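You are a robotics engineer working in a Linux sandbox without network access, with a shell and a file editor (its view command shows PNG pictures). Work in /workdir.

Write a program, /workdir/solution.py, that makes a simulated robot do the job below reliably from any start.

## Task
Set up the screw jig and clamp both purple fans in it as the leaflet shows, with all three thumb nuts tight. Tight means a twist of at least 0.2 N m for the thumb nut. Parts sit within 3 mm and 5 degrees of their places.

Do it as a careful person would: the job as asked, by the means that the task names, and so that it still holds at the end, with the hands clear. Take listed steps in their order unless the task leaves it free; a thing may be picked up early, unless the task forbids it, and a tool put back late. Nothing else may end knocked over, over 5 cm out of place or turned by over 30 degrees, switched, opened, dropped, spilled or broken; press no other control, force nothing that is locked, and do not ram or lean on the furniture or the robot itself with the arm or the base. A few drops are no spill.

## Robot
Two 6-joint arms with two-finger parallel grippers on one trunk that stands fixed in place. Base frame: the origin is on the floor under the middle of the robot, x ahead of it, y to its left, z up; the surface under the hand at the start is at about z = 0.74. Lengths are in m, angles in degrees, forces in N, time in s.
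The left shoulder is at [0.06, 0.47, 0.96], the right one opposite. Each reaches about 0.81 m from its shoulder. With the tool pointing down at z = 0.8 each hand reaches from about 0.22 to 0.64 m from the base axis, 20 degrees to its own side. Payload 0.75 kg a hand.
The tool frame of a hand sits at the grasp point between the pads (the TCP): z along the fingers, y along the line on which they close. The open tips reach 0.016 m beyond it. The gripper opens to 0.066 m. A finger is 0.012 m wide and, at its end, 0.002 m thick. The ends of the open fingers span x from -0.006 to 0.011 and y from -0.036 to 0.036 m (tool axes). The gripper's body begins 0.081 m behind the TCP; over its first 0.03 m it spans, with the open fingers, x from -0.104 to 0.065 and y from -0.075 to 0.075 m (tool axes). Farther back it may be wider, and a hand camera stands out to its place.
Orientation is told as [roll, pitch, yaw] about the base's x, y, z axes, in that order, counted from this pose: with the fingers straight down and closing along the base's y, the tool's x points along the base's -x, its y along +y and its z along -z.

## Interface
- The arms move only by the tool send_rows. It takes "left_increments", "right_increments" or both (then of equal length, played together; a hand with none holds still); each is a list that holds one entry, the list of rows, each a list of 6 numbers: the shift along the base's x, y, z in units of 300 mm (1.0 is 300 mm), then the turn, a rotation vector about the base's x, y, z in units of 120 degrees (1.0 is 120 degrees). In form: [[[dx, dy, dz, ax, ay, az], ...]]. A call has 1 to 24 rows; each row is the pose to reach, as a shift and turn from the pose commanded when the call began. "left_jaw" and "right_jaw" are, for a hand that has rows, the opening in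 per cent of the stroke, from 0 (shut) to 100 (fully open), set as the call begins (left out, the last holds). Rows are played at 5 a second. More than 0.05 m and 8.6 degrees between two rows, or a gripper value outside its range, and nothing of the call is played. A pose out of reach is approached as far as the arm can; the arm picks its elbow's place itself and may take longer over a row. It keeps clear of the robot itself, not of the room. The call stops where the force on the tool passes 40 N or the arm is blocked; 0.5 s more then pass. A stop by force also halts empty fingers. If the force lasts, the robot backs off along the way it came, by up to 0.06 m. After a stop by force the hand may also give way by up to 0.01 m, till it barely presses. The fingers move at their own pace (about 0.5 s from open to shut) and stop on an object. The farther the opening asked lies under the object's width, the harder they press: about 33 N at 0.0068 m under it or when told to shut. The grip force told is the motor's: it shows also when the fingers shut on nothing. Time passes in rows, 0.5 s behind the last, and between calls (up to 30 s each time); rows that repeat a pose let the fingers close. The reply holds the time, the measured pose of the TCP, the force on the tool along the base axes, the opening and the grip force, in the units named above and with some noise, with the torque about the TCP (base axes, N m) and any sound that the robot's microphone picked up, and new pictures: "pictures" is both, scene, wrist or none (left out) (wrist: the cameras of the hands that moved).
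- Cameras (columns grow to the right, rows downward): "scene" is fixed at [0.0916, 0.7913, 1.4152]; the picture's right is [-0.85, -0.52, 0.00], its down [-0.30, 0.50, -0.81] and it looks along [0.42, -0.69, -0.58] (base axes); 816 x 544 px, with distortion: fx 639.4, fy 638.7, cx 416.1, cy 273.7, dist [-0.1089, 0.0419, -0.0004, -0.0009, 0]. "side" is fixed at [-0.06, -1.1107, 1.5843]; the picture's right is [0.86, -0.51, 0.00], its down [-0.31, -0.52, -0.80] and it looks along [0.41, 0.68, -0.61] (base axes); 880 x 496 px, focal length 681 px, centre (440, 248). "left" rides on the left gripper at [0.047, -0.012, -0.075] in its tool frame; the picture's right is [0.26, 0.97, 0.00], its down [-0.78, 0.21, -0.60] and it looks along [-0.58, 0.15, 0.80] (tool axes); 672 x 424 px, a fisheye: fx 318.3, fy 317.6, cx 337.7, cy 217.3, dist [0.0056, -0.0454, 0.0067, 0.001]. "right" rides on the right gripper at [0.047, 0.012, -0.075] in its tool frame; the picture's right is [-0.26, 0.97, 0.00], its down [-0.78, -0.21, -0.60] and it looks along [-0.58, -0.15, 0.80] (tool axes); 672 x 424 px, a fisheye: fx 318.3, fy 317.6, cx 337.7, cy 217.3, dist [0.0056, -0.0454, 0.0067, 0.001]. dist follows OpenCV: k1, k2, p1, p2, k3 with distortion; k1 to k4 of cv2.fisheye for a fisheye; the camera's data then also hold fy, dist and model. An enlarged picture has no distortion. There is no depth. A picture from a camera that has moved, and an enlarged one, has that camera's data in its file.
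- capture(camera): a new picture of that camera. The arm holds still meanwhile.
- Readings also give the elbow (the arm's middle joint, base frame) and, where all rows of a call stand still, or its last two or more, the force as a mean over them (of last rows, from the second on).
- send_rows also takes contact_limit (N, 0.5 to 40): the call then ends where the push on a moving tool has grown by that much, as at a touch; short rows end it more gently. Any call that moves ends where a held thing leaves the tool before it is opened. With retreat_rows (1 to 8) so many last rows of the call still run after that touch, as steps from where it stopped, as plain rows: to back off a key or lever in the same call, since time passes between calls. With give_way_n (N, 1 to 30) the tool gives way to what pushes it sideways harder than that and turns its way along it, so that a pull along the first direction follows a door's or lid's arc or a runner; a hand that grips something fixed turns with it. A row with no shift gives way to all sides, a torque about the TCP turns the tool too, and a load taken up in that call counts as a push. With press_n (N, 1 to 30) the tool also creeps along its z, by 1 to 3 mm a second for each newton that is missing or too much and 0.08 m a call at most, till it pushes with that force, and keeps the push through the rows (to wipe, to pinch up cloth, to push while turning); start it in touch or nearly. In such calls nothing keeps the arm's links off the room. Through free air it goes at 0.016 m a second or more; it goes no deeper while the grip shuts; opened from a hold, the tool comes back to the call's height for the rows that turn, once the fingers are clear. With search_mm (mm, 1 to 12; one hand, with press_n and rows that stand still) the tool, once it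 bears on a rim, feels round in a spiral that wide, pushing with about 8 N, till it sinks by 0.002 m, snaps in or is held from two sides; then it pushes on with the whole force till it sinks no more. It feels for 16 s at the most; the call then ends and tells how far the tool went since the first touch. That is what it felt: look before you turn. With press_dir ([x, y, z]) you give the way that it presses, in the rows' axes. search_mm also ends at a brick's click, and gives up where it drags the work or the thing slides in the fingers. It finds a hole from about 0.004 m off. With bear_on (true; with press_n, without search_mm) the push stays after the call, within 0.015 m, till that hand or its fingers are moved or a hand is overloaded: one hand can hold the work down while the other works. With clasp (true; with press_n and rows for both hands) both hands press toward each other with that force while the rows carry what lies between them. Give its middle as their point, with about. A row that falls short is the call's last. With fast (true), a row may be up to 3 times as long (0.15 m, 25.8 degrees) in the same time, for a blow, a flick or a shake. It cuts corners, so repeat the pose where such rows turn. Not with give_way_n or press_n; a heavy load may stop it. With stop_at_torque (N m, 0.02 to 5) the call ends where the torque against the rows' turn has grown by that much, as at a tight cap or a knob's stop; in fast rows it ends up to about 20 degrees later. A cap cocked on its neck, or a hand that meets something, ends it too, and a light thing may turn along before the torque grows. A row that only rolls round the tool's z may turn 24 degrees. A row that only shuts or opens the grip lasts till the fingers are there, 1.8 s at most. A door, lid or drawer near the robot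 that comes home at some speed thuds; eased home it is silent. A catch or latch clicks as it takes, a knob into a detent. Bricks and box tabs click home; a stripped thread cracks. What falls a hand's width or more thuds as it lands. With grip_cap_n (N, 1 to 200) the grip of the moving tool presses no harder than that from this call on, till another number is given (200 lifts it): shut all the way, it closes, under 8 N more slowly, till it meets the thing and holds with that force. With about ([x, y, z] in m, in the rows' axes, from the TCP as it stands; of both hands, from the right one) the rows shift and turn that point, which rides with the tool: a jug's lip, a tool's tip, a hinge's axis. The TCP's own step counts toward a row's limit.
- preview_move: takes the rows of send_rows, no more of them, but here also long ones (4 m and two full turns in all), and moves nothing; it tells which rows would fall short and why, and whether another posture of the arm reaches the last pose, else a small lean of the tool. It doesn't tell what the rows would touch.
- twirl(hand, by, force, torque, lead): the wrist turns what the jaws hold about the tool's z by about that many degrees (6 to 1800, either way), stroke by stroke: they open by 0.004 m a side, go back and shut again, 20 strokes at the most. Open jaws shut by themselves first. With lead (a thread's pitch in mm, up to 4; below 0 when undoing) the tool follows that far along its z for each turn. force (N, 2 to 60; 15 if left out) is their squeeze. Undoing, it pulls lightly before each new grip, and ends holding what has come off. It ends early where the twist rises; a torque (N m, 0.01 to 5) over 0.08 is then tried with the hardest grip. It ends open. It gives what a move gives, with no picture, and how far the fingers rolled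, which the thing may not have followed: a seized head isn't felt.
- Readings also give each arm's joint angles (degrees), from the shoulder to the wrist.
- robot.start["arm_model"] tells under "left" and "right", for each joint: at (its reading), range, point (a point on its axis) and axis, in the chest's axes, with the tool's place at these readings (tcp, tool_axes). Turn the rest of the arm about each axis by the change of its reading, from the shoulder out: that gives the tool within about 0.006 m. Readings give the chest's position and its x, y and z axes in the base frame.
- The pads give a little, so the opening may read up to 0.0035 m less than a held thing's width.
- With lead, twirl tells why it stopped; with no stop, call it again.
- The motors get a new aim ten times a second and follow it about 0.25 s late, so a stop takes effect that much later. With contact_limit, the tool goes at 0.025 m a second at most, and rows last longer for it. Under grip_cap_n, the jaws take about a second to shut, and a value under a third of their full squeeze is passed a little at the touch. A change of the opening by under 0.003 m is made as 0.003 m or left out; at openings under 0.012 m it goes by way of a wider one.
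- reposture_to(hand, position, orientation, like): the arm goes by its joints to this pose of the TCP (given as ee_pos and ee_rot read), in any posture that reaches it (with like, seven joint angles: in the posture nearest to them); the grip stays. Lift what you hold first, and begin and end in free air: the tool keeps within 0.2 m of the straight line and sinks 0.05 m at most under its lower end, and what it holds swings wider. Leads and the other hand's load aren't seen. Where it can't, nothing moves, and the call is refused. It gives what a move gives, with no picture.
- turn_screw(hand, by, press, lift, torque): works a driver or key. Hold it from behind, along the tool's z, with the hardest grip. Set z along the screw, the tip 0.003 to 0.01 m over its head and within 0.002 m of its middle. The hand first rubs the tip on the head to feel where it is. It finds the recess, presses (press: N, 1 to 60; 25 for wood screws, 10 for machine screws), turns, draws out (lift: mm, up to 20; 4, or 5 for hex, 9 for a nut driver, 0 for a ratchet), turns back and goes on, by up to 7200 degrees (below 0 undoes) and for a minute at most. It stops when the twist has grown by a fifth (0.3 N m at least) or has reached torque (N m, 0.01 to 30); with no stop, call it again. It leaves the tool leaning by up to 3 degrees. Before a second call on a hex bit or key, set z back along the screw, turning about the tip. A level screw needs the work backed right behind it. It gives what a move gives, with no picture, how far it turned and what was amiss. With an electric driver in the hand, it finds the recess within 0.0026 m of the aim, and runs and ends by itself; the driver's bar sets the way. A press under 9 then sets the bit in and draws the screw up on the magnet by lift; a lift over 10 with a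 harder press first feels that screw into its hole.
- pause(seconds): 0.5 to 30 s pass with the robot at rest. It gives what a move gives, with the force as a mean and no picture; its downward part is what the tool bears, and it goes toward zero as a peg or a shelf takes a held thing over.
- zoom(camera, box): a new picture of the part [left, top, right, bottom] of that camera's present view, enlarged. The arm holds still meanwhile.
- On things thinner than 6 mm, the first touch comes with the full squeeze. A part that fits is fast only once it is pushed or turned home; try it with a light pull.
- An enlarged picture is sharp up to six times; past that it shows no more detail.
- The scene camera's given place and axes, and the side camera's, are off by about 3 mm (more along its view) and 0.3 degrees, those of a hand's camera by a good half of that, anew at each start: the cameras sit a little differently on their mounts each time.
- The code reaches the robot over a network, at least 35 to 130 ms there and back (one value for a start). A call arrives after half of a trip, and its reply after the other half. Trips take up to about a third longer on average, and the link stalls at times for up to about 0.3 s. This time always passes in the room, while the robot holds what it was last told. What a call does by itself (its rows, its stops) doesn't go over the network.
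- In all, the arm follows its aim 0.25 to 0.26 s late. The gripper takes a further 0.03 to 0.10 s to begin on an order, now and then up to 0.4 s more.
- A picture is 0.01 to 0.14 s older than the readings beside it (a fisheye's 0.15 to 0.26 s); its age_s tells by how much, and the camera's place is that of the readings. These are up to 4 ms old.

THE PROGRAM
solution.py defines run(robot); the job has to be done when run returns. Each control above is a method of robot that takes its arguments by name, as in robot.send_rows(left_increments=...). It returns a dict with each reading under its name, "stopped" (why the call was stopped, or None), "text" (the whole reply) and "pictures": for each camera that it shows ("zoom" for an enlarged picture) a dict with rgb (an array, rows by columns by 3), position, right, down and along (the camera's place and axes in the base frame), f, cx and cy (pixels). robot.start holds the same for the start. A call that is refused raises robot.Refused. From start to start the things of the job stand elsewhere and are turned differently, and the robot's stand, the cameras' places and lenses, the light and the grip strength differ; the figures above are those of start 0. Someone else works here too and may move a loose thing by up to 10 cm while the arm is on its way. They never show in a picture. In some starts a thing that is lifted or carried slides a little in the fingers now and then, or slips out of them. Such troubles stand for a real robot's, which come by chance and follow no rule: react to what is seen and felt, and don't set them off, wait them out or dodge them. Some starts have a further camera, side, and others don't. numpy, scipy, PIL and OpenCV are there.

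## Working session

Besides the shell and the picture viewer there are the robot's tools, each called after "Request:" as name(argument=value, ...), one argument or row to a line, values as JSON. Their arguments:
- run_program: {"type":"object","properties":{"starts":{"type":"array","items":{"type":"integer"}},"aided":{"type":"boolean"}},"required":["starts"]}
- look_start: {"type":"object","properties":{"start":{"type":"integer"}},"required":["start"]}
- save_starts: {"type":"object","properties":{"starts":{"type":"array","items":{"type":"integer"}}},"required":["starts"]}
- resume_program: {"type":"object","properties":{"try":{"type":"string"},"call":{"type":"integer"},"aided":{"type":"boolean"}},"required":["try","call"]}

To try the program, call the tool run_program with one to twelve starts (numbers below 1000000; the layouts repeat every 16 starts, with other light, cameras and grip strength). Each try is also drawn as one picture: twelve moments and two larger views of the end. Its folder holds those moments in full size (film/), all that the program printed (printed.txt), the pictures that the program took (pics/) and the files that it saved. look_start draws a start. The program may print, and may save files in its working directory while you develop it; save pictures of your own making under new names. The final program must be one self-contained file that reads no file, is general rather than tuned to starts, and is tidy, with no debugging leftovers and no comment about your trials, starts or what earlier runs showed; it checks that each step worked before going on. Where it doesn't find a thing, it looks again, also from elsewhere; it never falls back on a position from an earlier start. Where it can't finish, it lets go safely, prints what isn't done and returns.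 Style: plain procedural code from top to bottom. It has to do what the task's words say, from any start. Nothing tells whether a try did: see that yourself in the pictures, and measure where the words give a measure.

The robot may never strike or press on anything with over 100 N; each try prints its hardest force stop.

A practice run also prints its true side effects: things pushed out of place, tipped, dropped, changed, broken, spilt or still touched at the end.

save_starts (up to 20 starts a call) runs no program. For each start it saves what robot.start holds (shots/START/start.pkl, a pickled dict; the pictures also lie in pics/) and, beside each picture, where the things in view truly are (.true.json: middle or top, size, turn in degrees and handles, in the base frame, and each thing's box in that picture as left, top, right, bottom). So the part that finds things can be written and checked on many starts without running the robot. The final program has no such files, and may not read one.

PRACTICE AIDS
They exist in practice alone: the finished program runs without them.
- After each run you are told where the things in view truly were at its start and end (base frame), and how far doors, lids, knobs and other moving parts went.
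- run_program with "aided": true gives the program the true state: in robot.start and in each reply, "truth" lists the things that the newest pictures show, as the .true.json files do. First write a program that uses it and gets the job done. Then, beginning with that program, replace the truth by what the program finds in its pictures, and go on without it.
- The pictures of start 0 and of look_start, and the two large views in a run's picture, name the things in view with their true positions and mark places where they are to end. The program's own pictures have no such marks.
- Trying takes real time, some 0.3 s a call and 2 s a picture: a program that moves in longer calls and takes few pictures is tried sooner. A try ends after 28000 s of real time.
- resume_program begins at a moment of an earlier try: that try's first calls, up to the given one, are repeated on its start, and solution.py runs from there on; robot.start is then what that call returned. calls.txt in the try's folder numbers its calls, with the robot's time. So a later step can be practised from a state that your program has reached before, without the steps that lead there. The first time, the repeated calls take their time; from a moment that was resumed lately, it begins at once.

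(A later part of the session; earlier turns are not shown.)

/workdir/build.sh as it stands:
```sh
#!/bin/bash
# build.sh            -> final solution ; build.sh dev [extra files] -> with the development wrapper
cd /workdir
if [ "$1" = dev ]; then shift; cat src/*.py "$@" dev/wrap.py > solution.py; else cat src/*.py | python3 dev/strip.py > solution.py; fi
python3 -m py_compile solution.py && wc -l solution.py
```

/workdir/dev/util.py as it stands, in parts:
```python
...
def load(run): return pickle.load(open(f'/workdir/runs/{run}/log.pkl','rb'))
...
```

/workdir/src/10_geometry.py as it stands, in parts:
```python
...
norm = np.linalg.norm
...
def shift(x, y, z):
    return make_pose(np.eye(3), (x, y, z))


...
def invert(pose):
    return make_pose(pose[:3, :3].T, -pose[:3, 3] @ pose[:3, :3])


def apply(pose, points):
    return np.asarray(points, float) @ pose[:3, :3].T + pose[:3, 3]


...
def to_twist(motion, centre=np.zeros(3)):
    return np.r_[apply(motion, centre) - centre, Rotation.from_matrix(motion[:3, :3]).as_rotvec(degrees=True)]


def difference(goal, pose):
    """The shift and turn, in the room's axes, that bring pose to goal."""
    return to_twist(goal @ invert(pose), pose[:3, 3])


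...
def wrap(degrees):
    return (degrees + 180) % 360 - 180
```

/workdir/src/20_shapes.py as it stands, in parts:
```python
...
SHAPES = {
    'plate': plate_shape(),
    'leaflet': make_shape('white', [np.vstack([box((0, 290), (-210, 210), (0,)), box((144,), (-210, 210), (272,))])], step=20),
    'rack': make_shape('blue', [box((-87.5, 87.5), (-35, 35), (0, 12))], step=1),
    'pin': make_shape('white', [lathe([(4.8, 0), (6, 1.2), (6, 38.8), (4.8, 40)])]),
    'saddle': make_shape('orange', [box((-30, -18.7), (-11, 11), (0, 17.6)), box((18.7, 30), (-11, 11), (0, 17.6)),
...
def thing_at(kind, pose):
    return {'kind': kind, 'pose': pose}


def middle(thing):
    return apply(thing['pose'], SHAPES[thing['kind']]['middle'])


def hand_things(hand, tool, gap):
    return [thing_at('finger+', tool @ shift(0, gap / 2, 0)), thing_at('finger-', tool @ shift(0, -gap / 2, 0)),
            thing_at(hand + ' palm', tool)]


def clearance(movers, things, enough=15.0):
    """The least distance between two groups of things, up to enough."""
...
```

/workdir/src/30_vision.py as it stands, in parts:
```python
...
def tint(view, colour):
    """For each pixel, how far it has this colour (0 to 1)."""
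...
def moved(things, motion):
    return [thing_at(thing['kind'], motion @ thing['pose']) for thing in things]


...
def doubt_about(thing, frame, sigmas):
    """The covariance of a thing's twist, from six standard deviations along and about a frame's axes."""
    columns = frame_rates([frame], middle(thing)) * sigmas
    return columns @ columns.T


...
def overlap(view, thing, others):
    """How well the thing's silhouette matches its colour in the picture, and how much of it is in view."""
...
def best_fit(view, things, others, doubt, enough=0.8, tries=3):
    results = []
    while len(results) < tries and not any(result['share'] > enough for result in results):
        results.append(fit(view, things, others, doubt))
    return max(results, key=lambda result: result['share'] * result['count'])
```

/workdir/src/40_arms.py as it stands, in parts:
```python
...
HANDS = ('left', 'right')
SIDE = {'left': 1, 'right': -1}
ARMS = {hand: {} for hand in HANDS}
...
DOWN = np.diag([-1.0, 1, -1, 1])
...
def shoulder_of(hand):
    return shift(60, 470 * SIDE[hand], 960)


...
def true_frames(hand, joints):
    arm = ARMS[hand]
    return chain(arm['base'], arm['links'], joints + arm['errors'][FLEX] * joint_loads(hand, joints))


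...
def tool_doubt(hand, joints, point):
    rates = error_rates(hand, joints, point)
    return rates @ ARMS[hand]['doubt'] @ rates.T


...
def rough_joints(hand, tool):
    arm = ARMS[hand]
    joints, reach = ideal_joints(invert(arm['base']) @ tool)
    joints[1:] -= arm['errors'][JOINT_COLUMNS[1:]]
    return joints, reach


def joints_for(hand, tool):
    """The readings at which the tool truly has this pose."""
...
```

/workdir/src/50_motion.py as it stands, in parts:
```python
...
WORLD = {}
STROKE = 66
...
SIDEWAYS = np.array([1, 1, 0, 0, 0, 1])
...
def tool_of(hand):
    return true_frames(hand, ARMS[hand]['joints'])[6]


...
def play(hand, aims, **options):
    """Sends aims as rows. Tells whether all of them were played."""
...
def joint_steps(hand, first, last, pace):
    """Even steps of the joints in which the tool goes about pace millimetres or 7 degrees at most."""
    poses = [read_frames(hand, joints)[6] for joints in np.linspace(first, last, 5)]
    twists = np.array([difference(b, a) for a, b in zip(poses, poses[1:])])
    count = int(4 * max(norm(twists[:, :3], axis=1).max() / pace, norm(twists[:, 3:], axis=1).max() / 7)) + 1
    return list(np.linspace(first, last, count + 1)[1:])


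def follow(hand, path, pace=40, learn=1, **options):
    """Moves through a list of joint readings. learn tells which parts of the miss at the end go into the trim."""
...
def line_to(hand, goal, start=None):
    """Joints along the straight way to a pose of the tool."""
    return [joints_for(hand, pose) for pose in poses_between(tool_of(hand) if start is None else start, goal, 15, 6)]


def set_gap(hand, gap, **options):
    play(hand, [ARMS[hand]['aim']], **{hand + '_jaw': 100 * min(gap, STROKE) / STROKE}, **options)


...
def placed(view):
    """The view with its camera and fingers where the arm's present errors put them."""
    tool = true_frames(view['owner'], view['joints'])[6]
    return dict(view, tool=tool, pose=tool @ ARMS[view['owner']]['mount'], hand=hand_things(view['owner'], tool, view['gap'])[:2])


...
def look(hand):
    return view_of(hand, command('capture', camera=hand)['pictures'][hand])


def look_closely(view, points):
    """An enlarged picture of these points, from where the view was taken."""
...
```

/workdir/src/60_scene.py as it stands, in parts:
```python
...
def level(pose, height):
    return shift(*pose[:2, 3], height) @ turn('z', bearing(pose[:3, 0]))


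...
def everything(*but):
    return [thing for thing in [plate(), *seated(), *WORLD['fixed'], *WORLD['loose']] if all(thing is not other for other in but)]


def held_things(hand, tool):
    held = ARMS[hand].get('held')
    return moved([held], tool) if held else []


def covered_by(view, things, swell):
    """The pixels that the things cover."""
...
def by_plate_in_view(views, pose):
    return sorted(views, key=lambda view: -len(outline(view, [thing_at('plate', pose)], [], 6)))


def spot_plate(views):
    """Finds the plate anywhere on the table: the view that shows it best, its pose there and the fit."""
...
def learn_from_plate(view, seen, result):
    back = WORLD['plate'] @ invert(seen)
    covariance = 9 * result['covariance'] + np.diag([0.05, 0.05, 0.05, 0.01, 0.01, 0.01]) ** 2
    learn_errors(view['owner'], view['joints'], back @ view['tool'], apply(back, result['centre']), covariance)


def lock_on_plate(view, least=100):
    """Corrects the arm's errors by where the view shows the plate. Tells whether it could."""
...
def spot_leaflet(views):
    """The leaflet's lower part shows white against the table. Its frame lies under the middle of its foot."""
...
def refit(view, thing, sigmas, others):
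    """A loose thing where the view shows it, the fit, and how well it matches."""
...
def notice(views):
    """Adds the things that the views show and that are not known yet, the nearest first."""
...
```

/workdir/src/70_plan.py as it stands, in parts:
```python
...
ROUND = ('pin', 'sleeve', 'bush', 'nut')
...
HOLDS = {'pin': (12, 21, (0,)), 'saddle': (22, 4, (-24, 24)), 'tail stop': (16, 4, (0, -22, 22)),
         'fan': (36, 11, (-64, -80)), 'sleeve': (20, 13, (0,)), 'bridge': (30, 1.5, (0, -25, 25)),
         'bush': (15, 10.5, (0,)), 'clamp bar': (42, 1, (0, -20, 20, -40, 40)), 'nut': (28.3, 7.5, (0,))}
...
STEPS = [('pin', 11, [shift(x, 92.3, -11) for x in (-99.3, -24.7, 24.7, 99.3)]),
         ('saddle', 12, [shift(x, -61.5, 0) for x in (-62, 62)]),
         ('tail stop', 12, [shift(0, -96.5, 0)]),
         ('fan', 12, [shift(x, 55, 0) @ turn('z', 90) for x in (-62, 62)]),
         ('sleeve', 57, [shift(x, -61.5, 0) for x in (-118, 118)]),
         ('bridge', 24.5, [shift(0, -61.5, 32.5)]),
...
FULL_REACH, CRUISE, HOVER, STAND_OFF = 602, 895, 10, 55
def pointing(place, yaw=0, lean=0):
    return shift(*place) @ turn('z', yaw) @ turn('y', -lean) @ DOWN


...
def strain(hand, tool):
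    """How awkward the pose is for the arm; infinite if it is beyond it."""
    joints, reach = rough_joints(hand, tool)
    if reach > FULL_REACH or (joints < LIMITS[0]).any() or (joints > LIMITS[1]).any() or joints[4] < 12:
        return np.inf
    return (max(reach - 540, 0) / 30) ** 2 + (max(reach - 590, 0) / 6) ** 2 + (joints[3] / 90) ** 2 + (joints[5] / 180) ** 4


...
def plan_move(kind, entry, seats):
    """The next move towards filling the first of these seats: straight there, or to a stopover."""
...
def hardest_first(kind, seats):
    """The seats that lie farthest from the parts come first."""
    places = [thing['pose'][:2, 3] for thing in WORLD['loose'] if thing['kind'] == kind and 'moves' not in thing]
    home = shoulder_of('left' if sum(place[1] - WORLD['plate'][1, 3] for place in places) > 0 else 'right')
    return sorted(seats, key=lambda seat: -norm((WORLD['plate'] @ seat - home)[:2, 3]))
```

```bash
cd /workdir && cat src/70_plan.py dev/wrap.py dev/lib.py dev/t8.py dev/t9.py dev/x3.py
```

```text
# ---------------------------------------------------------------- choosing hands and grips
# A grip is the tool's pose in the part's frame. The tool may lean about the line on which the
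# fingers close, which adds to the arm's reach.

ROUND = ('pin', 'sleeve', 'bush', 'nut')
# For each part: its width between the fingers, how far over its foot the fingertips stay, and where along it they may hold.
HOLDS = {'pin': (12, 21, (0,)), 'saddle': (22, 4, (-24, 24)), 'tail stop': (16, 4, (0, -22, 22)),
         'fan': (36, 11, (-64, -80)), 'sleeve': (20, 13, (0,)), 'bridge': (30, 1.5, (0, -25, 25)),
         'bush': (15, 10.5, (0,)), 'clamp bar': (42, 1, (0, -20, 20, -40, 40)), 'nut': (28.3, 7.5, (0,))}
# For each step of the leaflet: the part, the height over its seat at which it enters, and its seats on the plate.
STEPS = [('pin', 11, [shift(x, 92.3, -11) for x in (-99.3, -24.7, 24.7, 99.3)]),
         ('saddle', 12, [shift(x, -61.5, 0) for x in (-62, 62)]),
         ('tail stop', 12, [shift(0, -96.5, 0)]),
         ('fan', 12, [shift(x, 55, 0) @ turn('z', 90) for x in (-62, 62)]),
         ('sleeve', 57, [shift(x, -61.5, 0) for x in (-118, 118)]),
         ('bridge', 24.5, [shift(0, -61.5, 32.5)]),
         ('bush', 9.5, [shift(x, -61.5, 33) for x in (-72.5, -51.5, 51.5, 72.5)]),
         ('clamp bar', 22.5, [shift(0, 55, 42.2)]),
         ('nut', 14.5, [shift(-118, -61.5, 42.5), shift(118, -61.5, 42.5), shift(0, 55, 50.2)])]
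FULL_REACH, CRUISE, HOVER, STAND_OFF = 602, 895, 10, 55


def pointing(place, yaw=0, lean=0):
    return shift(*place) @ turn('z', yaw) @ turn('y', -lean) @ DOWN


def grips_of(kind):
    """Pairs of a grip and its cost."""
    _, tips, places = HOLDS[kind]
    grips = []
    for x, yaw, lean in itertools.product(places, (0, 180) if kind == 'fan' else (0,), range(-40, 61, 10)):
        grip = pointing((x, 0, 0), yaw, lean) @ shift(-3.4, 0, -8)
        lowest = apply(grip, [(-1.5, 0, 15.5), (8.35, 0, 15.5)])[:, 2].min()
        cost = (lean / 30) ** 2 + 1.5 * (lean < 0) + (kind != 'saddle') * ((x - places[0]) / 22) ** 2
        grips.append((shift(0, 0, tips - lowest) @ grip, cost))
    if kind in ROUND:
        grips += [(pointing((0, 0, tips + 6), 0, lean) @ shift(-3.4, 0, -13.5), 4.0) for lean in (-45, 35, 45, 55)]
    return grips


GRIPS = {kind: grips_of(kind) for kind in HOLDS}


def like_poses(kind, pose):
    """The poses in which the part looks the same."""
    yaws = (0,) if kind == 'fan' else range(0, 360, 15) if kind in ROUND and abs(pose[2, 2]) > 0.9 else (0, 180)
    poses = [pose @ turn('z', yaw) for yaw in yaws]
    if kind in ('pin', 'sleeve') and abs(pose[2, 2]) < 0.9:
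        poses += [other @ shift(0, 0, SHAPES[kind]['high'][2]) @ turn('y', 180) for other in poses]
    return poses


def strain(hand, tool):
    """How awkward the pose is for the arm; infinite if it is beyond it."""
    joints, reach = rough_joints(hand, tool)
    if reach > FULL_REACH or (joints < LIMITS[0]).any() or (joints > LIMITS[1]).any() or joints[4] < 12:
        return np.inf
    return (max(reach - 540, 0) / 30) ** 2 + (max(reach - 590, 0) / 6) ** 2 + (joints[3] / 90) ** 2 + (joints[5] / 180) ** 4


def room_for(hand, tool, gap, things):
    """How far the hand stays from these things; the fingertips may come closer to the table."""
    shapes = hand_things(hand, tool, gap)
    lows = [apply(shape['pose'], SHAPES[shape['kind']]['cloud'])[:, 2].min() - TABLE for shape in shapes]
    return min(lows[2] - 3, 4 * lows[0] + 4, 4 * lows[1] + 4, clearance(shapes, things, 8))


def crowding(hand, tool, kind, entry, others):
    """The cost of working at this pose of the tool, for lack of room or of reach on the way in and out."""
    width = HOLDS[kind][0]
    above, behind = shift(0, 0, entry + HOVER) @ tool, tool @ shift(0, 0, -STAND_OFF)
    cost, room = max(strain(hand, above) - strain(hand, tool), 0) + 0.1 * strain(hand, behind), 8
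    for pose, gap in ((tool, width + 10), (tool @ shift(0, 0, -25), width + 10), (behind, width + 10), (above, width)):
        if cost < np.inf and room > 1:
            room = min(room, room_for(hand, pose, gap, others))
    return cost + ((8 - room) / 3.5) ** 2 if room > 1 else np.inf


def station(kind, pose, entry, others):
    """A place where a part is taken or put, with what each hand and grip costs there at the least."""
    options = {}
    for hand in HANDS:
        if norm((pose - shoulder_of(hand))[:2, 3]) < 850:
            for number, (grip, _) in enumerate(GRIPS[kind]):
                costs = [(strain(hand, like @ grip), like) for like in like_poses(kind, pose) if (like @ grip)[2, 2] < -0.45]
                costs = sorted((pair for pair in costs if pair[0] < np.inf), key=lambda pair: pair[0])
                if costs:
                    options[hand, number] = costs
    return {'kind': kind, 'pose': pose, 'entry': entry, 'others': others, 'options': options, 'checked': {}}


def best_stance(place, hand, number):
    """The cost and the part's pose for a hand and grip at a station."""
    if (hand, number) not in place['checked']:
        best = (np.inf, None)
        for cost, like in place['options'][hand, number]:
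            if cost < best[0]:
                cost += crowding(hand, like @ GRIPS[place['kind']][number][0], place['kind'], place['entry'], place['others'])
                best = (cost, like) if cost < best[0] else best
        place['checked'][hand, number] = best
    return place['checked'][hand, number]


def plan_carry(source, goal, limit=np.inf):
    """The cheapest way to carry a part from one station to another, if it costs less than the limit."""
    grips, plan = GRIPS[source['kind']], None
    bounds = {key: grips[key[1]][1] + 0.5 * options[0][0] + goal['options'][key][0][0]
              for key, options in source['options'].items() if key in goal['options']}
    for hand, number in sorted(bounds, key=bounds.get):
        if bounds[hand, number] >= limit:
            break
        put_cost, put = best_stance(goal, hand, number)
        take_cost, take = best_stance(source, hand, number) if put_cost < np.inf else (np.inf, None)
        if grips[number][1] + 0.5 * take_cost + put_cost < limit:
            limit = grips[number][1] + 0.5 * take_cost + put_cost
            plan = {'cost': limit, 'hand': hand, 'grip': grips[number][0], 'take': take, 'put': put, 'entry': goal['entry']}
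    return plan


def is_table(points):
    """Whether the first survey showed bare table at these points."""
    seen = np.zeros(len(points), bool)
    for view, bare in WORLD['bare']:
        pixels = project(view, points)
        seen |= lookup(bare, pixels) & in_picture(view, pixels)
    return seen


def stopovers(thing, goal):
    """Free spots where the part could be set down on its way, those in the easiest reach of both arms first."""
    kind, others, rest = thing['kind'], everything(thing), RESTS[thing['kind']][0]
    spots = []
    for x, y, yaw in itertools.product(range(210, 640, 30), range(-420, 421, 30), (0,) if kind in ROUND else (0, 90)):
        far = max(min(norm((shoulder_of(hand)[:2, 3] - pose[:2, 3])) for hand in HANDS) for pose in (goal, thing['pose']))
        reach = max(norm(shoulder_of('left' if pose[1, 3] > 0 else 'right')[:2, 3] - (x, y)) for pose in (goal, thing['pose']))
        spots.append((max(reach, min(far, 560)) + 0.1 * norm(goal[:2, 3] - (x, y)), x, y, yaw))
    for _, x, y, yaw in sorted(spots):
        ground = shift(x, y, ground_height((x, y, TABLE))) @ turn('z', yaw)
        spot = loose_thing(kind, rest, ground)
        low, high = SHAPES[kind]['low'] - 15, SHAPES[kind]['high'] + 15
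        foot = apply(spot['pose'], box(np.linspace(low[0], high[0], 5), np.linspace(low[1], high[1], 3), (0,)))
        on_plate = apply(invert(WORLD['plate']), foot)
        if is_table(foot).all() if spot['height'] == TABLE else (np.abs(on_plate[:, :2]) < (145, 82)).all():
            if clearance([dict(spot, pose=shift(0, 0, 2) @ spot['pose'])], others[1:], 20) >= 20 and \
                    clearance([dict(spot, pose=shift(0, 0, 11) @ spot['pose'])], others[:1], 10.5) >= 10:
                yield spot


def plan_move(kind, entry, seats):
    """The next move towards filling the first of these seats: straight there, or to a stopover."""
    things = [thing for thing in WORLD['loose'] if thing['kind'] == kind]
    sources = [station(kind, thing['pose'], thing.get('entry', 0), everything(thing)) for thing in things]
    goal = station(kind, WORLD['plate'] @ seats[0], entry, everything(*(thing for thing in things if 'entry' in thing)))
    best, limit = None, np.inf
    for thing, source in zip(things, sources):
        plan = plan_carry(source, goal, limit)
        if plan:
            best, limit = dict(plan, thing=thing, seat=seats[0]), plan['cost']
    if limit < 7 or not things:
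        return best
    thing, source = min(zip(things, sources), key=lambda pair: norm((pair[0]['pose'] - goal['pose'])[:3, 3]) + 1e4 * (not pair[1]['options']))
    spots = [dict(loose_thing(kind, np.eye(4), WORLD['plate'] @ seat), entry=entry) for seat in seats[1:]]
    for spot in spots + list(itertools.islice(stopovers(thing, goal['pose']), 8)):
        between = station(kind, spot['pose'], spot.get('entry', 0), everything(thing))
        extra = 3 + 4 * thing.get('moves', 0) + 1.5 * ('entry' in spot)
        second = plan_carry(between, goal, limit - extra)
        first = second and plan_carry(source, between, limit - extra - second['cost'])
        if first:
            best, limit = dict(first, thing=thing, spot=spot), first['cost'] + second['cost'] + extra
    return best


def hardest_first(kind, seats):
    """The seats that lie farthest from the parts come first."""
    places = [thing['pose'][:2, 3] for thing in WORLD['loose'] if thing['kind'] == kind and 'moves' not in thing]
    home = shoulder_of('left' if sum(place[1] - WORLD['plate'][1, 3] for place in places) > 0 else 'right')
    return sorted(seats, key=lambda seat: -norm((WORLD['plate'] @ seat - home)[:2, 3]))

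# ======== development wrapper
import pickle as _pk, time as _tm, os as _os, traceback as _tb
class _Rec:
    def __init__(s,robot): s.r=robot; s.start=robot.start; s.Refused=robot.Refused; s.n=0; s.f=open('rec.pkl','wb'); s.dump('start',{},robot.start); s.clock=robot.start.get('clock',0)
    def dump(s,name,kw,reply):
        d={k:v for k,v in reply.items() if k!='pictures'}
        d['pictures']={c:dict(p,rgb=cv2.imencode('.png',p['rgb'],[cv2.IMWRITE_PNG_COMPRESSION,1])[1]) for c,p in reply.get('pictures',{}).items()}
        _pk.dump((name,kw,d),s.f); s.f.flush()
    def __getattr__(s,name):
        def call(**kw):
            reply=getattr(s.r,name)(**kw); s.n+=1; s.dump(name,kw,reply); s.last=reply; s.clock=reply.get('clock',s.clock)
            if reply.get('stopped'): say('STOPPED',name,reply['stopped'])
            return reply
        return call
_LOG=open('log.txt','w')
np.set_printoptions(precision=2,suppress=True,linewidth=200)
def say(*a):
    r=WORLD.get('robot'); print('[%d %.0f]'%(r.n,r.clock) if r else '',*[round(float(x),2) if isinstance(x,(float,np.floating)) else x for x in a],file=_LOG,flush=True)
_run=run
def run(robot):
    t=_tm.time(); c=_tm.process_time()
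    try: _run(_Rec(robot))
    except Exception: say(_tb.format_exc()); print(_tb.format_exc()[-600:])
    say('real',_tm.time()-t,'cpu',_tm.process_time()-c)
import sys,time,json,glob,os; sys.path.insert(0,'/workdir/dev')
from util import *
for f in sorted(glob.glob('/workdir/src/*.py')): exec(compile(open(f).read(),f,'exec'))
np.set_printoptions(precision=2,suppress=True,linewidth=200)
def overlay(view,things,others=(),k=1,im=None,col=None,spacing=3):
    im=cv2.resize(view['rgb'],None,fx=k,fy=k,interpolation=cv2.INTER_CUBIC) if im is None else im
    rows=outline(view,list(things),list(others),spacing)
    for (u,v),r in zip((project(view,rows[:,:3])+0.5)*k-0.5,rows): cv2.circle(im,(int(u*16),int(v*16)),9,col or ((255,0,0) if r[6:9].any() else (255,0,255)),-1,cv2.LINE_AA,4)
    return im
def campose_mm(pic):
    U,_,V=np.linalg.svd(np.array([pic['right'],pic['down'],pic['along']]).T); return make_pose(U@V,np.array(pic['position'])*1000)
def readpose(r,h): return make_pose(Rotation.from_euler('xyz',r[h+'_ee_rot'],degrees=True).as_matrix()@np.diag([-1,1,-1]),np.array(r[h+'_ee_pos'])*1000)
from scipy.spatial import cKDTree
def shapefit(build,g,free,cases,nz,reaches=(8,6,4,3,2,2),prior=0.05):
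    """build(g) sets SHAPES; cases(z) -> list of (view, things, others)"""
    g=dict(g); z=np.zeros(nz)
    def model(g,z):
        build(g); out=[]
        for view,things,others in cases(z):
            rows=outline(view,things,others,1); px,nn,_,_=linearise(view,rows,np.zeros(3),np.eye(6)[:,:1]); out.append((px,nn,rows[:,9]))
        return out
    def resid(ms,meas):
        r=[]
        for (px,nn,_),(P,N,w,P0) in zip(ms,meas):
            f=lambda p,n:np.c_[p,8*(n[:,0]**2-n[:,1]**2),16*n.prod(1)]
            d,j=cKDTree(f(px,nn)).query(f(P0,N)); r.append(np.where(d<2.5,((P-px[j])*nn[j]).sum(1)*np.sign((nn[j]*N).sum(1)),np.nan))
        return np.concatenate(r)
    for reach in reaches:
        ms=model(g,z); meas=[]
        for (view,_,_),(px,nn,k) in zip(cases(z),ms):
            o,w=edge_offsets(view,px[::3],nn[::3],k[::3]==2,reach); meas.append((px[::3]+o[:,None]*nn[::3],nn[::3],w,px[::3]))
        y=resid(ms,meas); w=np.concatenate([m[2] for m in meas])
        A=[(y-resid(model(dict(g,**{f:g[f]+0.05}),z),meas))/0.05 for f in free]
        build(g); b0=build; build=lambda g:None
        A+=[(y-resid(model(g,z+0.03*e),meas))/0.03 for e in np.eye(nz)]; build=b0
        A=np.array(A).T; ok=np.isfinite(A).all(1)&(np.abs(A).max(1)<25); A,y,w=A[ok],y[ok],w[ok]; d=np.zeros(A.shape[1]); z0=np.r_[np.zeros(len(free)),z]
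        for sc in (reach,reach/2,reach/3,reach/3):
            ww=w/(1+((y-A@d)/sc)**2)**2; H=A.T@(A*ww[:,None])+np.eye(len(d))*np.r_[[3]*len(free),[prior]*nz]; d=np.linalg.solve(H,A.T@(ww*y)-prior*z0)
        for j,f in enumerate(free): g[f]+=d[j]
        z=z+d[len(free):]
    r=y-A@d; good=(abs(r)<1)&(w>.2); build(g)
    print(' '.join('%s=%.2f'%(f,g[f]) for f in free),'| n',good.sum(),'/',len(r),'rms %.2f'%r[good].std())
    return g,z
def mount0(h):
    s=1 if h=='left' else -1
    U,_,V=np.linalg.svd(np.array([[0.2555*s,-0.776,-0.5767],[0.9668,0.2052*s,0.1522*s],[0,-0.5964,0.8027]])); return make_pose(U@V,[47,-12.4*s,-75.5])
def records(run,pics=True):
    out=[]
    with open(f'/workdir/runs/{run}/rec.pkl','rb') as f:
        while True:
            try: n,kw,d=pickle.load(f)
            except (EOFError,pickle.UnpicklingError): break
            if pics:
                for p in d['pictures'].values(): p['rgb']=cv2.imdecode(p['rgb'],1)
            out.append((n,kw,d))
    return out
def say(*a): print(*[round(float(x),2) if isinstance(x,(float,np.floating)) else x for x in a])
def aimtrace(R,h):
    out=[];P=None
    for i,(n,kw,d) in enumerate(R):
        if n=='reposture_to' and kw['hand']==h: P=make_pose(Rotation.from_euler('xyz',kw['orientation'],degrees=True).as_matrix(),np.array(kw['position'])*1000)@DOWN; rows=[P]
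        elif n=='send_rows' and h+'_increments' in kw:
            rows=[from_twist(np.array(r)*ROW_UNITS,P[:3,3])@P for r in kw[h+'_increments'][0]]; P=rows[-1]
        else: continue
        out.append((i,np.array([ideal_joints(invert(shoulder_of(h))@p)[0] for p in rows]),read_joints(h,d)))
    return out
class Replay:
    """Feeds recorded replies, whatever the arguments."""
    class Refused(Exception): pass
    def __init__(s,run): s.R=records(run); s.start=s.R[0][2]; s.n=0
    def __getattr__(s,name):
        def call(**kw):
            s.n+=1; assert s.R[s.n][0]==name,(s.n,name,s.R[s.n][0]); return s.R[s.n][2]
        return call
def handmask(view,swell=0.7,k=3):
    px=np.stack(np.meshgrid(np.arange(0,view['rgb'].shape[1],k),np.arange(0,view['rgb'].shape[0],k)),-1).astype(float); eye=view['pose'][:3,3]
    m=np.isfinite(first_hit(eye,eye+sight_lines(view,px.reshape(-1,2)),view['hand'],swell)).reshape(px.shape[:2])
    return cv2.resize(m.astype(np.uint8),view['rgb'].shape[1::-1],interpolation=cv2.INTER_LINEAR)
def views_of(run):
    rb=Replay(run); wake_up(rb); out=[]
    for i,(n,kw,d) in enumerate(rb.R[1:],1):
        take_readings(d)
        if n=='capture': out.append(dict(view_of(kw['camera'],d['pictures'][kw['camera']]),n=i))
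    return out
exec(open('/workdir/dev/lib.py').read())
def calibrate(V):
    WORLD.pop('plate',None); WORLD.update(seated=[],loose=[],fixed=[])
    for h in HANDS:
        vs=[v for v in V if v['owner']==h]; t=time.time()
        f=spot_plate(vs)
        if f is None: print('NO PLATE',h); continue
        WORLD.setdefault('plate',level(f[1],PLATE_TOP)); learn_from_plate(*f); print(h,'plate',f[1][:3,3],bearing(f[1][:3,0]).round(),f[2]['share'].round(2),f[2]['count'],'%.1fs'%(time.time()-t))
        for v in by_plate_in_view([placed(v) for v in vs],WORLD['plate']):
            if v['joints'] is not f[0]['joints']: lock_on_plate(v)
    return [placed(v) for v in V]
if __name__=='__main__':
  ims=[]
  for run in sys.argv[1:]:
    V=views_of(run); st=WORLD['robot'].start; take_readings(st); V+=[view_of(h,st['pictures'][h]) for h in HANDS]
    _say=say; say=lambda *a:None
    V=calibrate(V); t=time.time(); WORLD['fixed']=[spot_leaflet(V)]; t1=time.time(); notice(V); say=_say
    k=int(run.split('start')[1])%16; tr=json.load(open(f'shots/{k}/pics/000_scene.true.json'))['things']
    print(run,'leaflet',WORLD['fixed'][0]['pose'][:2,3],bearing(WORLD['fixed'][0]['pose'][:3,0]).round(),'%.1f %.1f s'%(t1-t,time.time()-t1))
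    got={k:[t for t in WORLD['loose'] if t['kind']==k] for k in RESTS}
    print({k:len(v) for k,v in got.items() if len(v)!=COUNTS.get(k,1)},'lying',[t['kind'] for t in WORLD['loose'] if t['rest'] is not RESTS[t['kind']][0]])
    for v in V[-2:]: ims.append(overlay(v,everything()))
  sheet(ims[:8],'a',2)
exec(open('/workdir/dev/t8.py').read().split("if __name__")[0])
def world_of(run):
    fn=f'/workdir/dev/cache_{run}.pkl'
    if os.path.exists(fn):
        W,A=pickle.load(open(fn,'rb')); WORLD.clear(); WORLD.update(W); [ARMS[h].update(A[h]) for h in HANDS]; return
    V=views_of(run); st=WORLD['robot'].start; take_readings(st); V+=[view_of(h,st['pictures'][h]) for h in HANDS]
    V=calibrate(V); WORLD['fixed']=[spot_leaflet(V)]; notice(V)
    WORLD['bare']=[(dict(v,rgb=np.zeros((424,672,0))),(tint(v,'table')>0.5)|covered_by(v,WORLD['loose'],4)&~covered_by(v,[],0)) for v in V]
    pickle.dump(({k:v for k,v in WORLD.items() if k!='robot'},ARMS),open(fn,'wb'))
def describe(p):
    h=p['hand']; ta,pu=p['take']@p['grip'],p['put']@p['grip']
    return '%s%s %.1f lean%d x%d r%d/%d'%(h[0].upper(),'' if 'seat' in p else '>seat' if 'entry' in p['spot'] else '>(%d,%d,%d)'%tuple(p['put'][:3,3]),p['cost'],round(np.degrees(np.arctan2(p['grip'][2,0]*-1,-p['grip'][2,2]))),apply(p['grip'],(3.4,0,8))[0],rough_joints(h,ta)[1],rough_joints(h,pu)[1])
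if __name__=='__main__':
  say=lambda *a:None
  for run in sys.argv[1:]:
    world_of(run); t=time.time(); print('=====',run)
    for kind,entry,seats in STEPS:
        out=[]; seats=hardest_first(kind,seats)
        for _ in range(10):
            if not seats: break
            p=plan_move(kind,entry,seats)
            if not p: out.append('NONE' if any(t['kind']==kind for t in WORLD['loose']) else 'none'); WORLD['seated'].append(thing_at(kind,seats.pop(0))); continue
            out.append(describe(p)); WORLD['loose']=[t for t in WORLD['loose'] if t is not p['thing']]
            if 'seat' in p: WORLD['seated'].append(thing_at(kind,seats.pop(0)))
            else: WORLD['loose'].append(dict(p['spot'],moves=p['thing'].get('moves',0)+1))
        print(kind,' | '.join(out))
    print('%.0f s'%(time.time()-t))
def pointing(x,y,z,yaw=0,tilt=0): return shift(x,y,z)@turn('z',yaw)@turn('y',-tilt)@DOWN
SURVEY=[(320,500,0),(450,500,15),(450,310,15),(450,120,10),(320,120,0),(320,310,0)]
def run(robot):
    wake_up(robot)
    for h in HANDS: follow(h,[joints_for(h,pointing(250,480*SIDE[h],1020,0,-15))])
    for h in HANDS:
        for x,y,t in SURVEY:
            g=pointing(x,y*SIDE[h],1020,0,t); follow(h,[joints_for(h,g)]); say(h,difference(g,tool_of(h)),ARMS[h]['trim'],rough_joints(h,g)[1]); look(h)
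        follow(h,[joints_for(h,pointing(250,480*SIDE[h],1020,0,-15))])
```

View /workdir/start0/pics/000_scene.png

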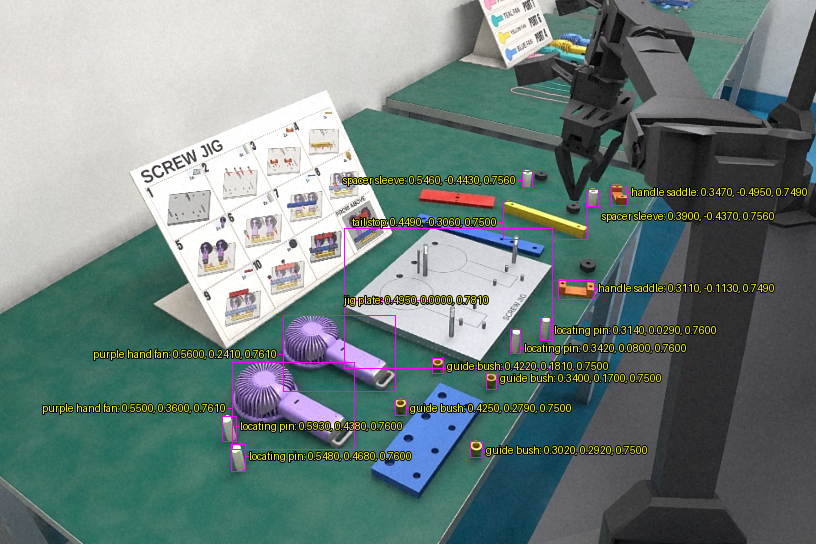

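```bash
cd /workdir && cat > src/75_travel.py <<'EOF'

# ---------------------------------------------------------------- finding a way

def drawn_in(hand, tool, height, reach=590):
    """The pose raised to this height at least, and drawn towards the shoulder till it is within this reach."""
    tool = shift(0, 0, max(height - tool[2, 3], 0)) @ tool
    while rough_joints(hand, tool)[1] > reach:
        inward = (shoulder_of(hand) - tool @ shift(0, 0, -200))[:3, 3] * [1, 1, 0]
        tool = shift(*5 * inward / norm(inward)) @ tool
    return tool


def least_room(hand, path):
    """How far the hand and its load stay clear of the margin, which narrows towards both ends of the path."""
    arm, things, least = ARMS[hand], everything(), 0
    ends = [true_frames(hand, joints)[6][:3, 3] for joints in (arm['joints'], path[-1])]
    for first, last in zip([arm['joints'], *path], path):
        for joints in joint_steps(hand, first, last, 14):
            tool = true_frames(hand, joints)[6]
            margin = min(22, 0.3 * min(norm(tool[:3, 3] - end) for end in ends))
            shapes = hand_things(hand, tool, arm['gap']) + held_things(hand, tool)
            lowest = min(apply(shape['pose'], SHAPES[shape['kind']]['cloud'])[:, 2].min() for shape in shapes)
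            least = min(least, lowest - TABLE - margin, clearance(shapes, things, margin) - margin)
    return least


def way_to(hand, goal):
    """The lowest of several ways to a pose that is clear of everything, or else the roomiest."""
    start, ways = tool_of(hand), []
    for height, reach in ((820, 595), (850, 595), (CRUISE, 590), (CRUISE + 30, 520), (CRUISE + 80, 440)):
        first, last = drawn_in(hand, start, height), drawn_in(hand, goal, height)
        path = line_to(hand, first)
        path += [joints_for(hand, drawn_in(hand, pose, height, reach)) for pose in (first, last)]
        path += [joints_for(hand, last)] + line_to(hand, goal, last)
        path = [joints for joints, after in zip(path, path[1:]) if norm(after - joints) > 0.05] + path[-1:]
        ways.append((least_room(hand, path), -height, path))
        if ways[-1][0] >= 0:
            break
    say('  way', hand, [round(way[0], 1) for way in ways])
    return max(ways, key=lambda way: way[:2])[2]


def travel(hand, goal):
    """Goes to a pose, after the other arm has made room."""
    for other in HANDS:
        if other != hand:
            park(other)
    ARMS[hand]['parked'] = False
    return follow(hand, way_to(hand, goal), 32)


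def park(hand):
    if not ARMS[hand].get('parked'):
        ARMS[hand]['parked'] = follow(hand, way_to(hand, pointing((250, 480 * SIDE[hand], 1020), 0, -15)))


def vantages(hand, point, distance):
    """Poses from which the hand's camera looks at a point, the easiest first."""
    poses, mount = [], ARMS[hand]['mount']
    for yaw, lean, extra in itertools.product(range(-150, 181, 30), (-30, -15, 0, 15, 30), (0, 60, 120)):
        tool = pointing(point, yaw, lean)
        tool = shift(*point - apply(tool @ mount, (0, -0.12 * distance, distance + extra))) @ tool
        poses.append((strain(hand, tool) + ((lean + 10) / 30) ** 2 + extra / 30, tool))
    for cost, tool in sorted(poses, key=lambda pair: pair[0]):
        if cost < np.inf and tool[2, 3] > TABLE + 60 and clearance(hand_things(hand, tool, STROKE), everything(), 25) >= 25:
            yield tool
EOF
cat > src/80_survey.py <<'EOF'

# ---------------------------------------------------------------- the survey

SURVEY = [(320, 500, 0), (450, 500, 15), (450, 310, 15), (450, 120, 10), (320, 120, 0), (320, 310, 0)]


def views_from(hand, stands):
    views = []
    for x, y, lean in stands:
        follow(hand, [joints_for(hand, pointing((x, y * SIDE[hand], 1020), 0, lean))])
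        views.append(look(hand))
    return views


def calibrate(hand):
    """Looks at the plate from three sides."""
    done = []
    for tool in vantages(hand, WORLD['plate'][:3, 3], 250):
        if all(norm(difference(tool, other)[3:]) > 50 for other in done) and travel(hand, tool):
            done.append(tool)
            view = look(hand)
            lock_on_plate(view)
            yield view
        if len(done) == 3:
            return


def survey():
    WORLD.update(seated=[], loose=[], fixed=[])
    home = {hand: [joints_for(hand, pointing((250, 480 * SIDE[hand], 1020), 0, -15))] for hand in HANDS}
    views = []
    follow('right', home['right'])
    for hand in HANDS:
        own = views_from(hand, SURVEY[::-1])
        found = spot_plate(own)
        if not found:
            own += views_from(hand, [(400, 200, -10), (380, 20, 0), (450, 40, 25), (380, 300, 25)])
            found = spot_plate(own)
        if not found:
            raise RuntimeError('the jig plate was not found')
        ARMS[hand]['parked'] = follow(hand, home[hand])
        if hand == HANDS[0]:
            WORLD['plate'] = level(found[1], PLATE_TOP)
        learn_from_plate(*found)
        for view in by_plate_in_view([placed(view) for view in own], WORLD['plate']):
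            if view['joints'] is not found[0]['joints']:
                lock_on_plate(view)
        views += own
    WORLD['fixed'] = [spot_leaflet([placed(view) for view in views])]
    for hand in HANDS[::-1]:
        views += calibrate(hand)
    views = [placed(view) for view in views]
    WORLD['fixed'] = [spot_leaflet(views)]
    notice(views)
    WORLD['bare'] = [(view, (tint(view, 'table') > 0.5) | covered_by(view, WORLD['loose'], 4) & ~covered_by(view, [], 0)) for view in views]
EOF
cat > src/85_handling.py <<'EOF'

# ---------------------------------------------------------------- picking and placing

def forget(thing):
    WORLD['loose'] = [other for other in WORLD['loose'] if other is not thing]


def refresh(view):
    """Forgets the things that are no longer where they were, and adds the new ones."""
    for thing in list(WORLD['loose']):
        others = everything(thing) + held_things(view['owner'], view['tool'])
        match, shown = overlap(view, thing, others)
        if shown > 0.7 and match < 0.55 and norm(middle(thing) - view['pose'][:3, 3]) < 330 and 'entry' not in thing:
            found, result, (match, shown) = refit(view, thing, (4, 4, 1.5, 0.3, 0.3, 4), others)
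            say('  refit', thing['kind'], middle(thing), middle(found), match, shown)
            if match > 0.55:
                thing['pose'] = found['pose']
            elif shown > 0.7:
                forget(thing)
    notice([view])


def settle(hand, goal, allowed, pace=12):
    """Goes straight to a pose, and again while it misses by more than allowed."""
    for _ in range(4):
        if not follow(hand, line_to(hand, goal), pace):
            return False
        miss = difference(goal, tool_of(hand))
        say('  settle', miss)
        if norm(miss[:3]) < allowed:
            break
    return True


def locate(hand, thing):
    """The motion that brings a loose thing to where the hand's camera sees it, or None."""
    view, motion = look(hand), np.eye(4)
    refresh(view)
    if all(other is not thing for other in WORLD['loose']):
        return None
    spin = 0 if thing['kind'] in ROUND and abs(thing['pose'][2, 2]) > 0.9 else 3
    doubt = doubt_about(thing, np.eye(4), (3, 3, 0.5, 0.2, 0.2, spin)) + 2 * tool_doubt(hand, view['joints'], middle(thing))
    result = best_fit(view, [thing], everything(thing), doubt, 0.7)
    found = moved([thing], result['motion'])[0]
    match, shown = overlap(view, found, everything(thing))
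    say('  locate', result['share'], result['count'], match, shown, to_twist(result['motion'], middle(thing)))
    if result['share'] < 0.45 or match < 0.5:
        return None
    thing['pose'] = found['pose']
    return result['motion']


def holds(hand):
    return -4.5 < ARMS[hand]['gap'] - HOLDS[ARMS[hand]['held']['kind']][0] < 2


def measure_held(hand, view, sigmas):
    """Fits the part in the fingers. Tells whether the view shows it."""
    view = placed(view)
    part = held_things(hand, view['tool'])[0]
    result = best_fit(view, [part], everything(), doubt_about(part, view['tool'], sigmas), 0.7)
    pose = invert(view['tool']) @ result['motion'] @ part['pose']
    say('  held', result['share'], result['count'], difference(pose, ARMS[hand]['held']['pose']))
    if result['share'] > 0.45:
        ARMS[hand]['held']['pose'] = pose
    return result['share'] > 0.45


def pick(plan):
    hand, thing, kind = plan['hand'], plan['thing'], plan['thing']['kind']
    tool, before = plan['take'] @ plan['grip'], thing['pose']
    set_gap(hand, STROKE)
    if not travel(hand, tool @ shift(0, 0, -STAND_OFF)):
        return False
    if locate(hand, thing) is None:
        return False
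    tool = thing['pose'] @ invert(before) @ tool
    set_gap(hand, HOLDS[kind][0] + 10)
    if not (settle(hand, tool @ shift(0, 0, -18), 2.5) and settle(hand, tool, 2.5)):
        return False
    set_gap(hand, 0)
    ARMS[hand]['held'] = thing_at(kind, invert(plan['grip']))
    say('  gripped', ARMS[hand]['gap'], difference(tool, tool_of(hand)))
    forget(thing)
    follow(hand, line_to(hand, drawn_in(hand, shift(0, 0, 30) @ tool, 0, FULL_REACH)), 12)
    view = look(hand)
    measure_held(hand, view, (2.5, 0.4, 2.5, 1, 3, 1))
    return holds(hand)


def part_miss(hand, put):
    """How the held part's foot would have to move to sit at put."""
    return difference(put, tool_of(hand) @ ARMS[hand]['held']['pose'])


def tool_for(hand, put, height):
    return shift(0, 0, height) @ put @ invert(ARMS[hand]['held']['pose'])


def place(plan):
    hand, put, entry = plan['hand'], plan['put'], plan['entry']
    travel(hand, tool_for(hand, put, entry + HOVER))
    view = look(hand)
    lock_on_plate(view)
    measure_held(hand, view, (1.5, 0.3, 1.5, 0.5, 2, 0.5))
    part = held_things(hand, tool_of(hand))[0]
    zoom = look_closely(placed(view), np.vstack([apply(pose, SHAPES[part['kind']]['cloud']) for pose in (part['pose'], put)]))
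    lock_on_plate(zoom, 40)
    measure_held(hand, zoom, (0.7, 0.3, 0.7, 0.5, 1, 0.5))
    say('  hover', part_miss(hand, put))
    follow(hand, line_to(hand, tool_for(hand, put, entry + 4)), 5)
    say('  near', part_miss(hand, put))
    for attempt in range(6):
        follow(hand, line_to(hand, tool_for(hand, put, entry - 6)), 3, SIDEWAYS)
        miss = part_miss(hand, put)
        say('  push', miss, ARMS[hand]['force'])
        if -miss[2] < entry - 3.5:
            break
    else:
        look(hand)
        play(hand, [ARMS[hand]['aim']] * 2, press_n=8, press_dir=[0, 0, -1], search_mm=4)
        say('  search', part_miss(hand, put), WORLD['robot'].last['text'][:300])
    follow(hand, line_to(hand, tool_for(hand, put, -4)), 6, SIDEWAYS)
    say('  down', part_miss(hand, put), ARMS[hand]['force'])
    look(hand)
    set_gap(hand, HOLDS[part['kind']][0] + 10)
    ARMS[hand]['held'] = None
    follow(hand, line_to(hand, tool_of(hand) @ shift(0, 0, -STAND_OFF)), 12)
    look(hand)
    return True
EOF
cat > src/95_run.py <<'EOF'

# ---------------------------------------------------------------- the job

def open_seats(seats):
    return [seat for seat in seats if not any(thing['pose'] is seat or (thing['pose'] == seat).all() for thing in WORLD['seated'])]


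def assemble():
    for kind, entry, seats in STEPS:
        for _ in range(3 * len(seats) + 3):
            if not open_seats(seats):
                break
            say('MARK', kind)
            plan = plan_move(kind, entry, hardest_first(kind, open_seats(seats)))
            if not plan:
                raise RuntimeError('no plan for ' + kind)
            say('  plan', plan['hand'], plan['cost'], 'seat' in plan, to_twist(plan['grip'] @ DOWN), plan['take'][:3, 3], plan['put'][:3, 3])
            if pick(plan) and place(plan):
                if 'seat' in plan:
                    WORLD['seated'].append(thing_at(kind, plan['seat']))
                else:
                    WORLD['loose'].append(dict(plan['spot'], moves=plan['thing'].get('moves', 0) + 1))


def run(robot):
    wake_up(robot)
    survey()
    assemble()
EOF
cat > dev/wrap.py <<'EOF'

# ======== development wrapper
import pickle as _pk, time as _tm, os as _os, traceback as _tb, glob as _gl
class _Rec:
    def __init__(s,robot): s.r=robot; s.start=robot.start; s.Refused=robot.Refused; s.n=0; s.f=open('rec.pkl','wb'); s.dump('start',{},robot.start); s.clock=robot.start.get('clock',0)
    def dump(s,name,kw,reply):
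        d={k:v for k,v in reply.items() if k!='pictures'}
        d['pictures']={c:dict(p,rgb=cv2.imencode('.png',p['rgb'],[cv2.IMWRITE_PNG_COMPRESSION,1])[1]) for c,p in reply.get('pictures',{}).items()}
        if d['pictures'] and 'plate' in WORLD and 'seated' in WORLD: d['state']=({k:v for k,v in WORLD.items() if k not in('robot','bare')},ARMS)
        _pk.dump((name,kw,d),s.f); s.f.flush()
    def __getattr__(s,name):
        def call(**kw):
            reply=getattr(s.r,name)(**kw); s.n+=1; s.dump(name,kw,reply); s.last=reply; s.clock=reply.get('clock',s.clock)
            if reply.get('stopped'): say('STOPPED',name,reply['stopped'])
            return reply
        return call
_LOG=open('log.txt','w')
np.set_printoptions(precision=1,suppress=True,linewidth=200)
def say(*a):
    r=WORLD.get('robot'); print('[%d %.0f]'%(r.n,r.clock) if r else '',*[round(float(x),2) if isinstance(x,(float,np.floating)) else x for x in a],file=_LOG,flush=True)
    if a[0]=='MARK':
        _pk.dump(({k:v for k,v in WORLD.items() if k not in('robot','bare')},ARMS,r.n,r.clock),open('snap_%04d.pkl'%r.n,'wb'))
        if not _os.path.exists('bare.pkl'): _pk.dump([(dict(v,rgb=v['rgb'][:,:,:0]),b) for v,b in WORLD['bare']],open('bare.pkl','wb'))
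        if globals().get('STOP_AT')==a[1]: raise SystemError('dev stop')
_run=run
def run(robot):
    global wake_up,survey
    t=_tm.time(); c=_tm.process_time(); rec=_Rec(robot)
    if rec.clock>1:
        k=_os.getcwd().split('start')[-1].split('_')[0]
        for f in sorted(_gl.glob('/workdir/runs/*_start%s/snap_*.pkl'%k),reverse=True):
            W,A,n,clock=_pk.load(open(f,'rb'))
            if abs(clock-rec.clock)<0.6 and f.split('/')[-2]!=_os.getcwd().split('/')[-1]: break
        else: raise SystemError('no snapshot at %s'%rec.clock)
        WORLD.update(W,robot=rec,bare=_pk.load(open(_os.path.dirname(f)+'/bare.pkl','rb'))); [ARMS[h].update(A[h]) for h in HANDS]; rec.n=n; say('RESUMED',f)
        wake_up=lambda r:None; survey=lambda:None
    try: _run(rec)
    except Exception as e:
        say(_tb.format_exc()[-700:] if 'dev stop' not in str(e) else 'dev stop'); print(repr(e))
    say('real',_tm.time()-t,'cpu',_tm.process_time()-c)
EOF
echo "STOP_AT='fan'" > dev/stop.py
sed -i "s/'bush': (15, 10.5, (0,))/'bush': (15, 12, (0,))/" src/70_plan.py
./build.sh dev dev/stop.py
```

```text
1493 solution.py
```

Request:
run_program(
  starts=[0],
  aided=true,
)

```text
start 0: the program ran to its end; ended at 350 s after 201 calls; force stops 0; side effects: none; picture: runs/012_start0/film.png
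truly, at the start (base frame, m): jig plate middle [0.495, 0.0, 0.781], turned -90.0 degrees; locating pin middle [0.548, 0.468, 0.76], turned 149.0 degrees; guide bush middle [0.34, 0.17, 0.75], turned 151.0 degrees; locating pin middle [0.314, 0.029, 0.76], turned -155.0 degrees; guide bush middle [0.425, 0.279, 0.75], turned 39.0 degrees; locating pin middle [0.593, 0.438, 0.76], turned 56.0 degrees; guide bush middle [0.302, 0.292, 0.75], turned 91.0 degrees; locating pin middle [0.342, 0.08, 0.76], turned -16.0 degrees; guide bush middle [0.422, 0.181, 0.75], turned -6.0 degrees; handle saddle middle [0.311, -0.113, 0.749], turned 21.0 degrees; purple hand fan middle [0.56, 0.241, 0.761], turned -91.0 degrees; spacer sleeve middle [0.39, -0.437, 0.756], turned -13.0 degrees; handle saddle middle [0.347, -0.495, 0.749], turned 120.0 degrees; purple hand fan middle [0.55, 0.36, 0.761], turned -90.0 degrees; spacer sleeve middle [0.546, -0.443, 0.756], turned 153.0 degrees; tail stop middle [0.449, -0.306, 0.75], turned -5.0 degrees
truly, at the end (base frame, m): jig plate middle [0.495, 0.0, 0.781], turned -90.0 degrees; locating pin middle [0.587, 0.024, 0.766], turned 22.0 degrees; guide bush middle [0.34, 0.17, 0.75], turned 151.0 degrees; locating pin middle [0.587, -0.1, 0.766], turned 174.0 degrees; guide bush middle [0.425, 0.279, 0.75], turned 39.0 degrees; locating pin middle [0.587, 0.099, 0.766], turned 25.0 degrees; guide bush middle [0.302, 0.292, 0.75], turned 91.0 degrees; locating pin middle [0.587, -0.025, 0.766], turned -34.0 degrees; guide bush middle [0.422, 0.181, 0.75], turned -6.0 degrees; handle saddle middle [0.434, -0.062, 0.767], turned 90.0 degrees; purple hand fan middle [0.56, 0.241, 0.761], turned -91.0 degrees; spacer sleeve middle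 [0.39, -0.437, 0.756], turned -13.0 degrees; handle saddle middle [0.434, 0.062, 0.767], turned 90.0 degrees; purple hand fan middle [0.55, 0.36, 0.761], turned -90.0 degrees; spacer sleeve middle [0.546, -0.443, 0.756], turned 153.0 degrees; tail stop middle [0.457, -0.236, 0.75], turned -5.0 degrees
RuntimeError('no plan for tail stop')
```

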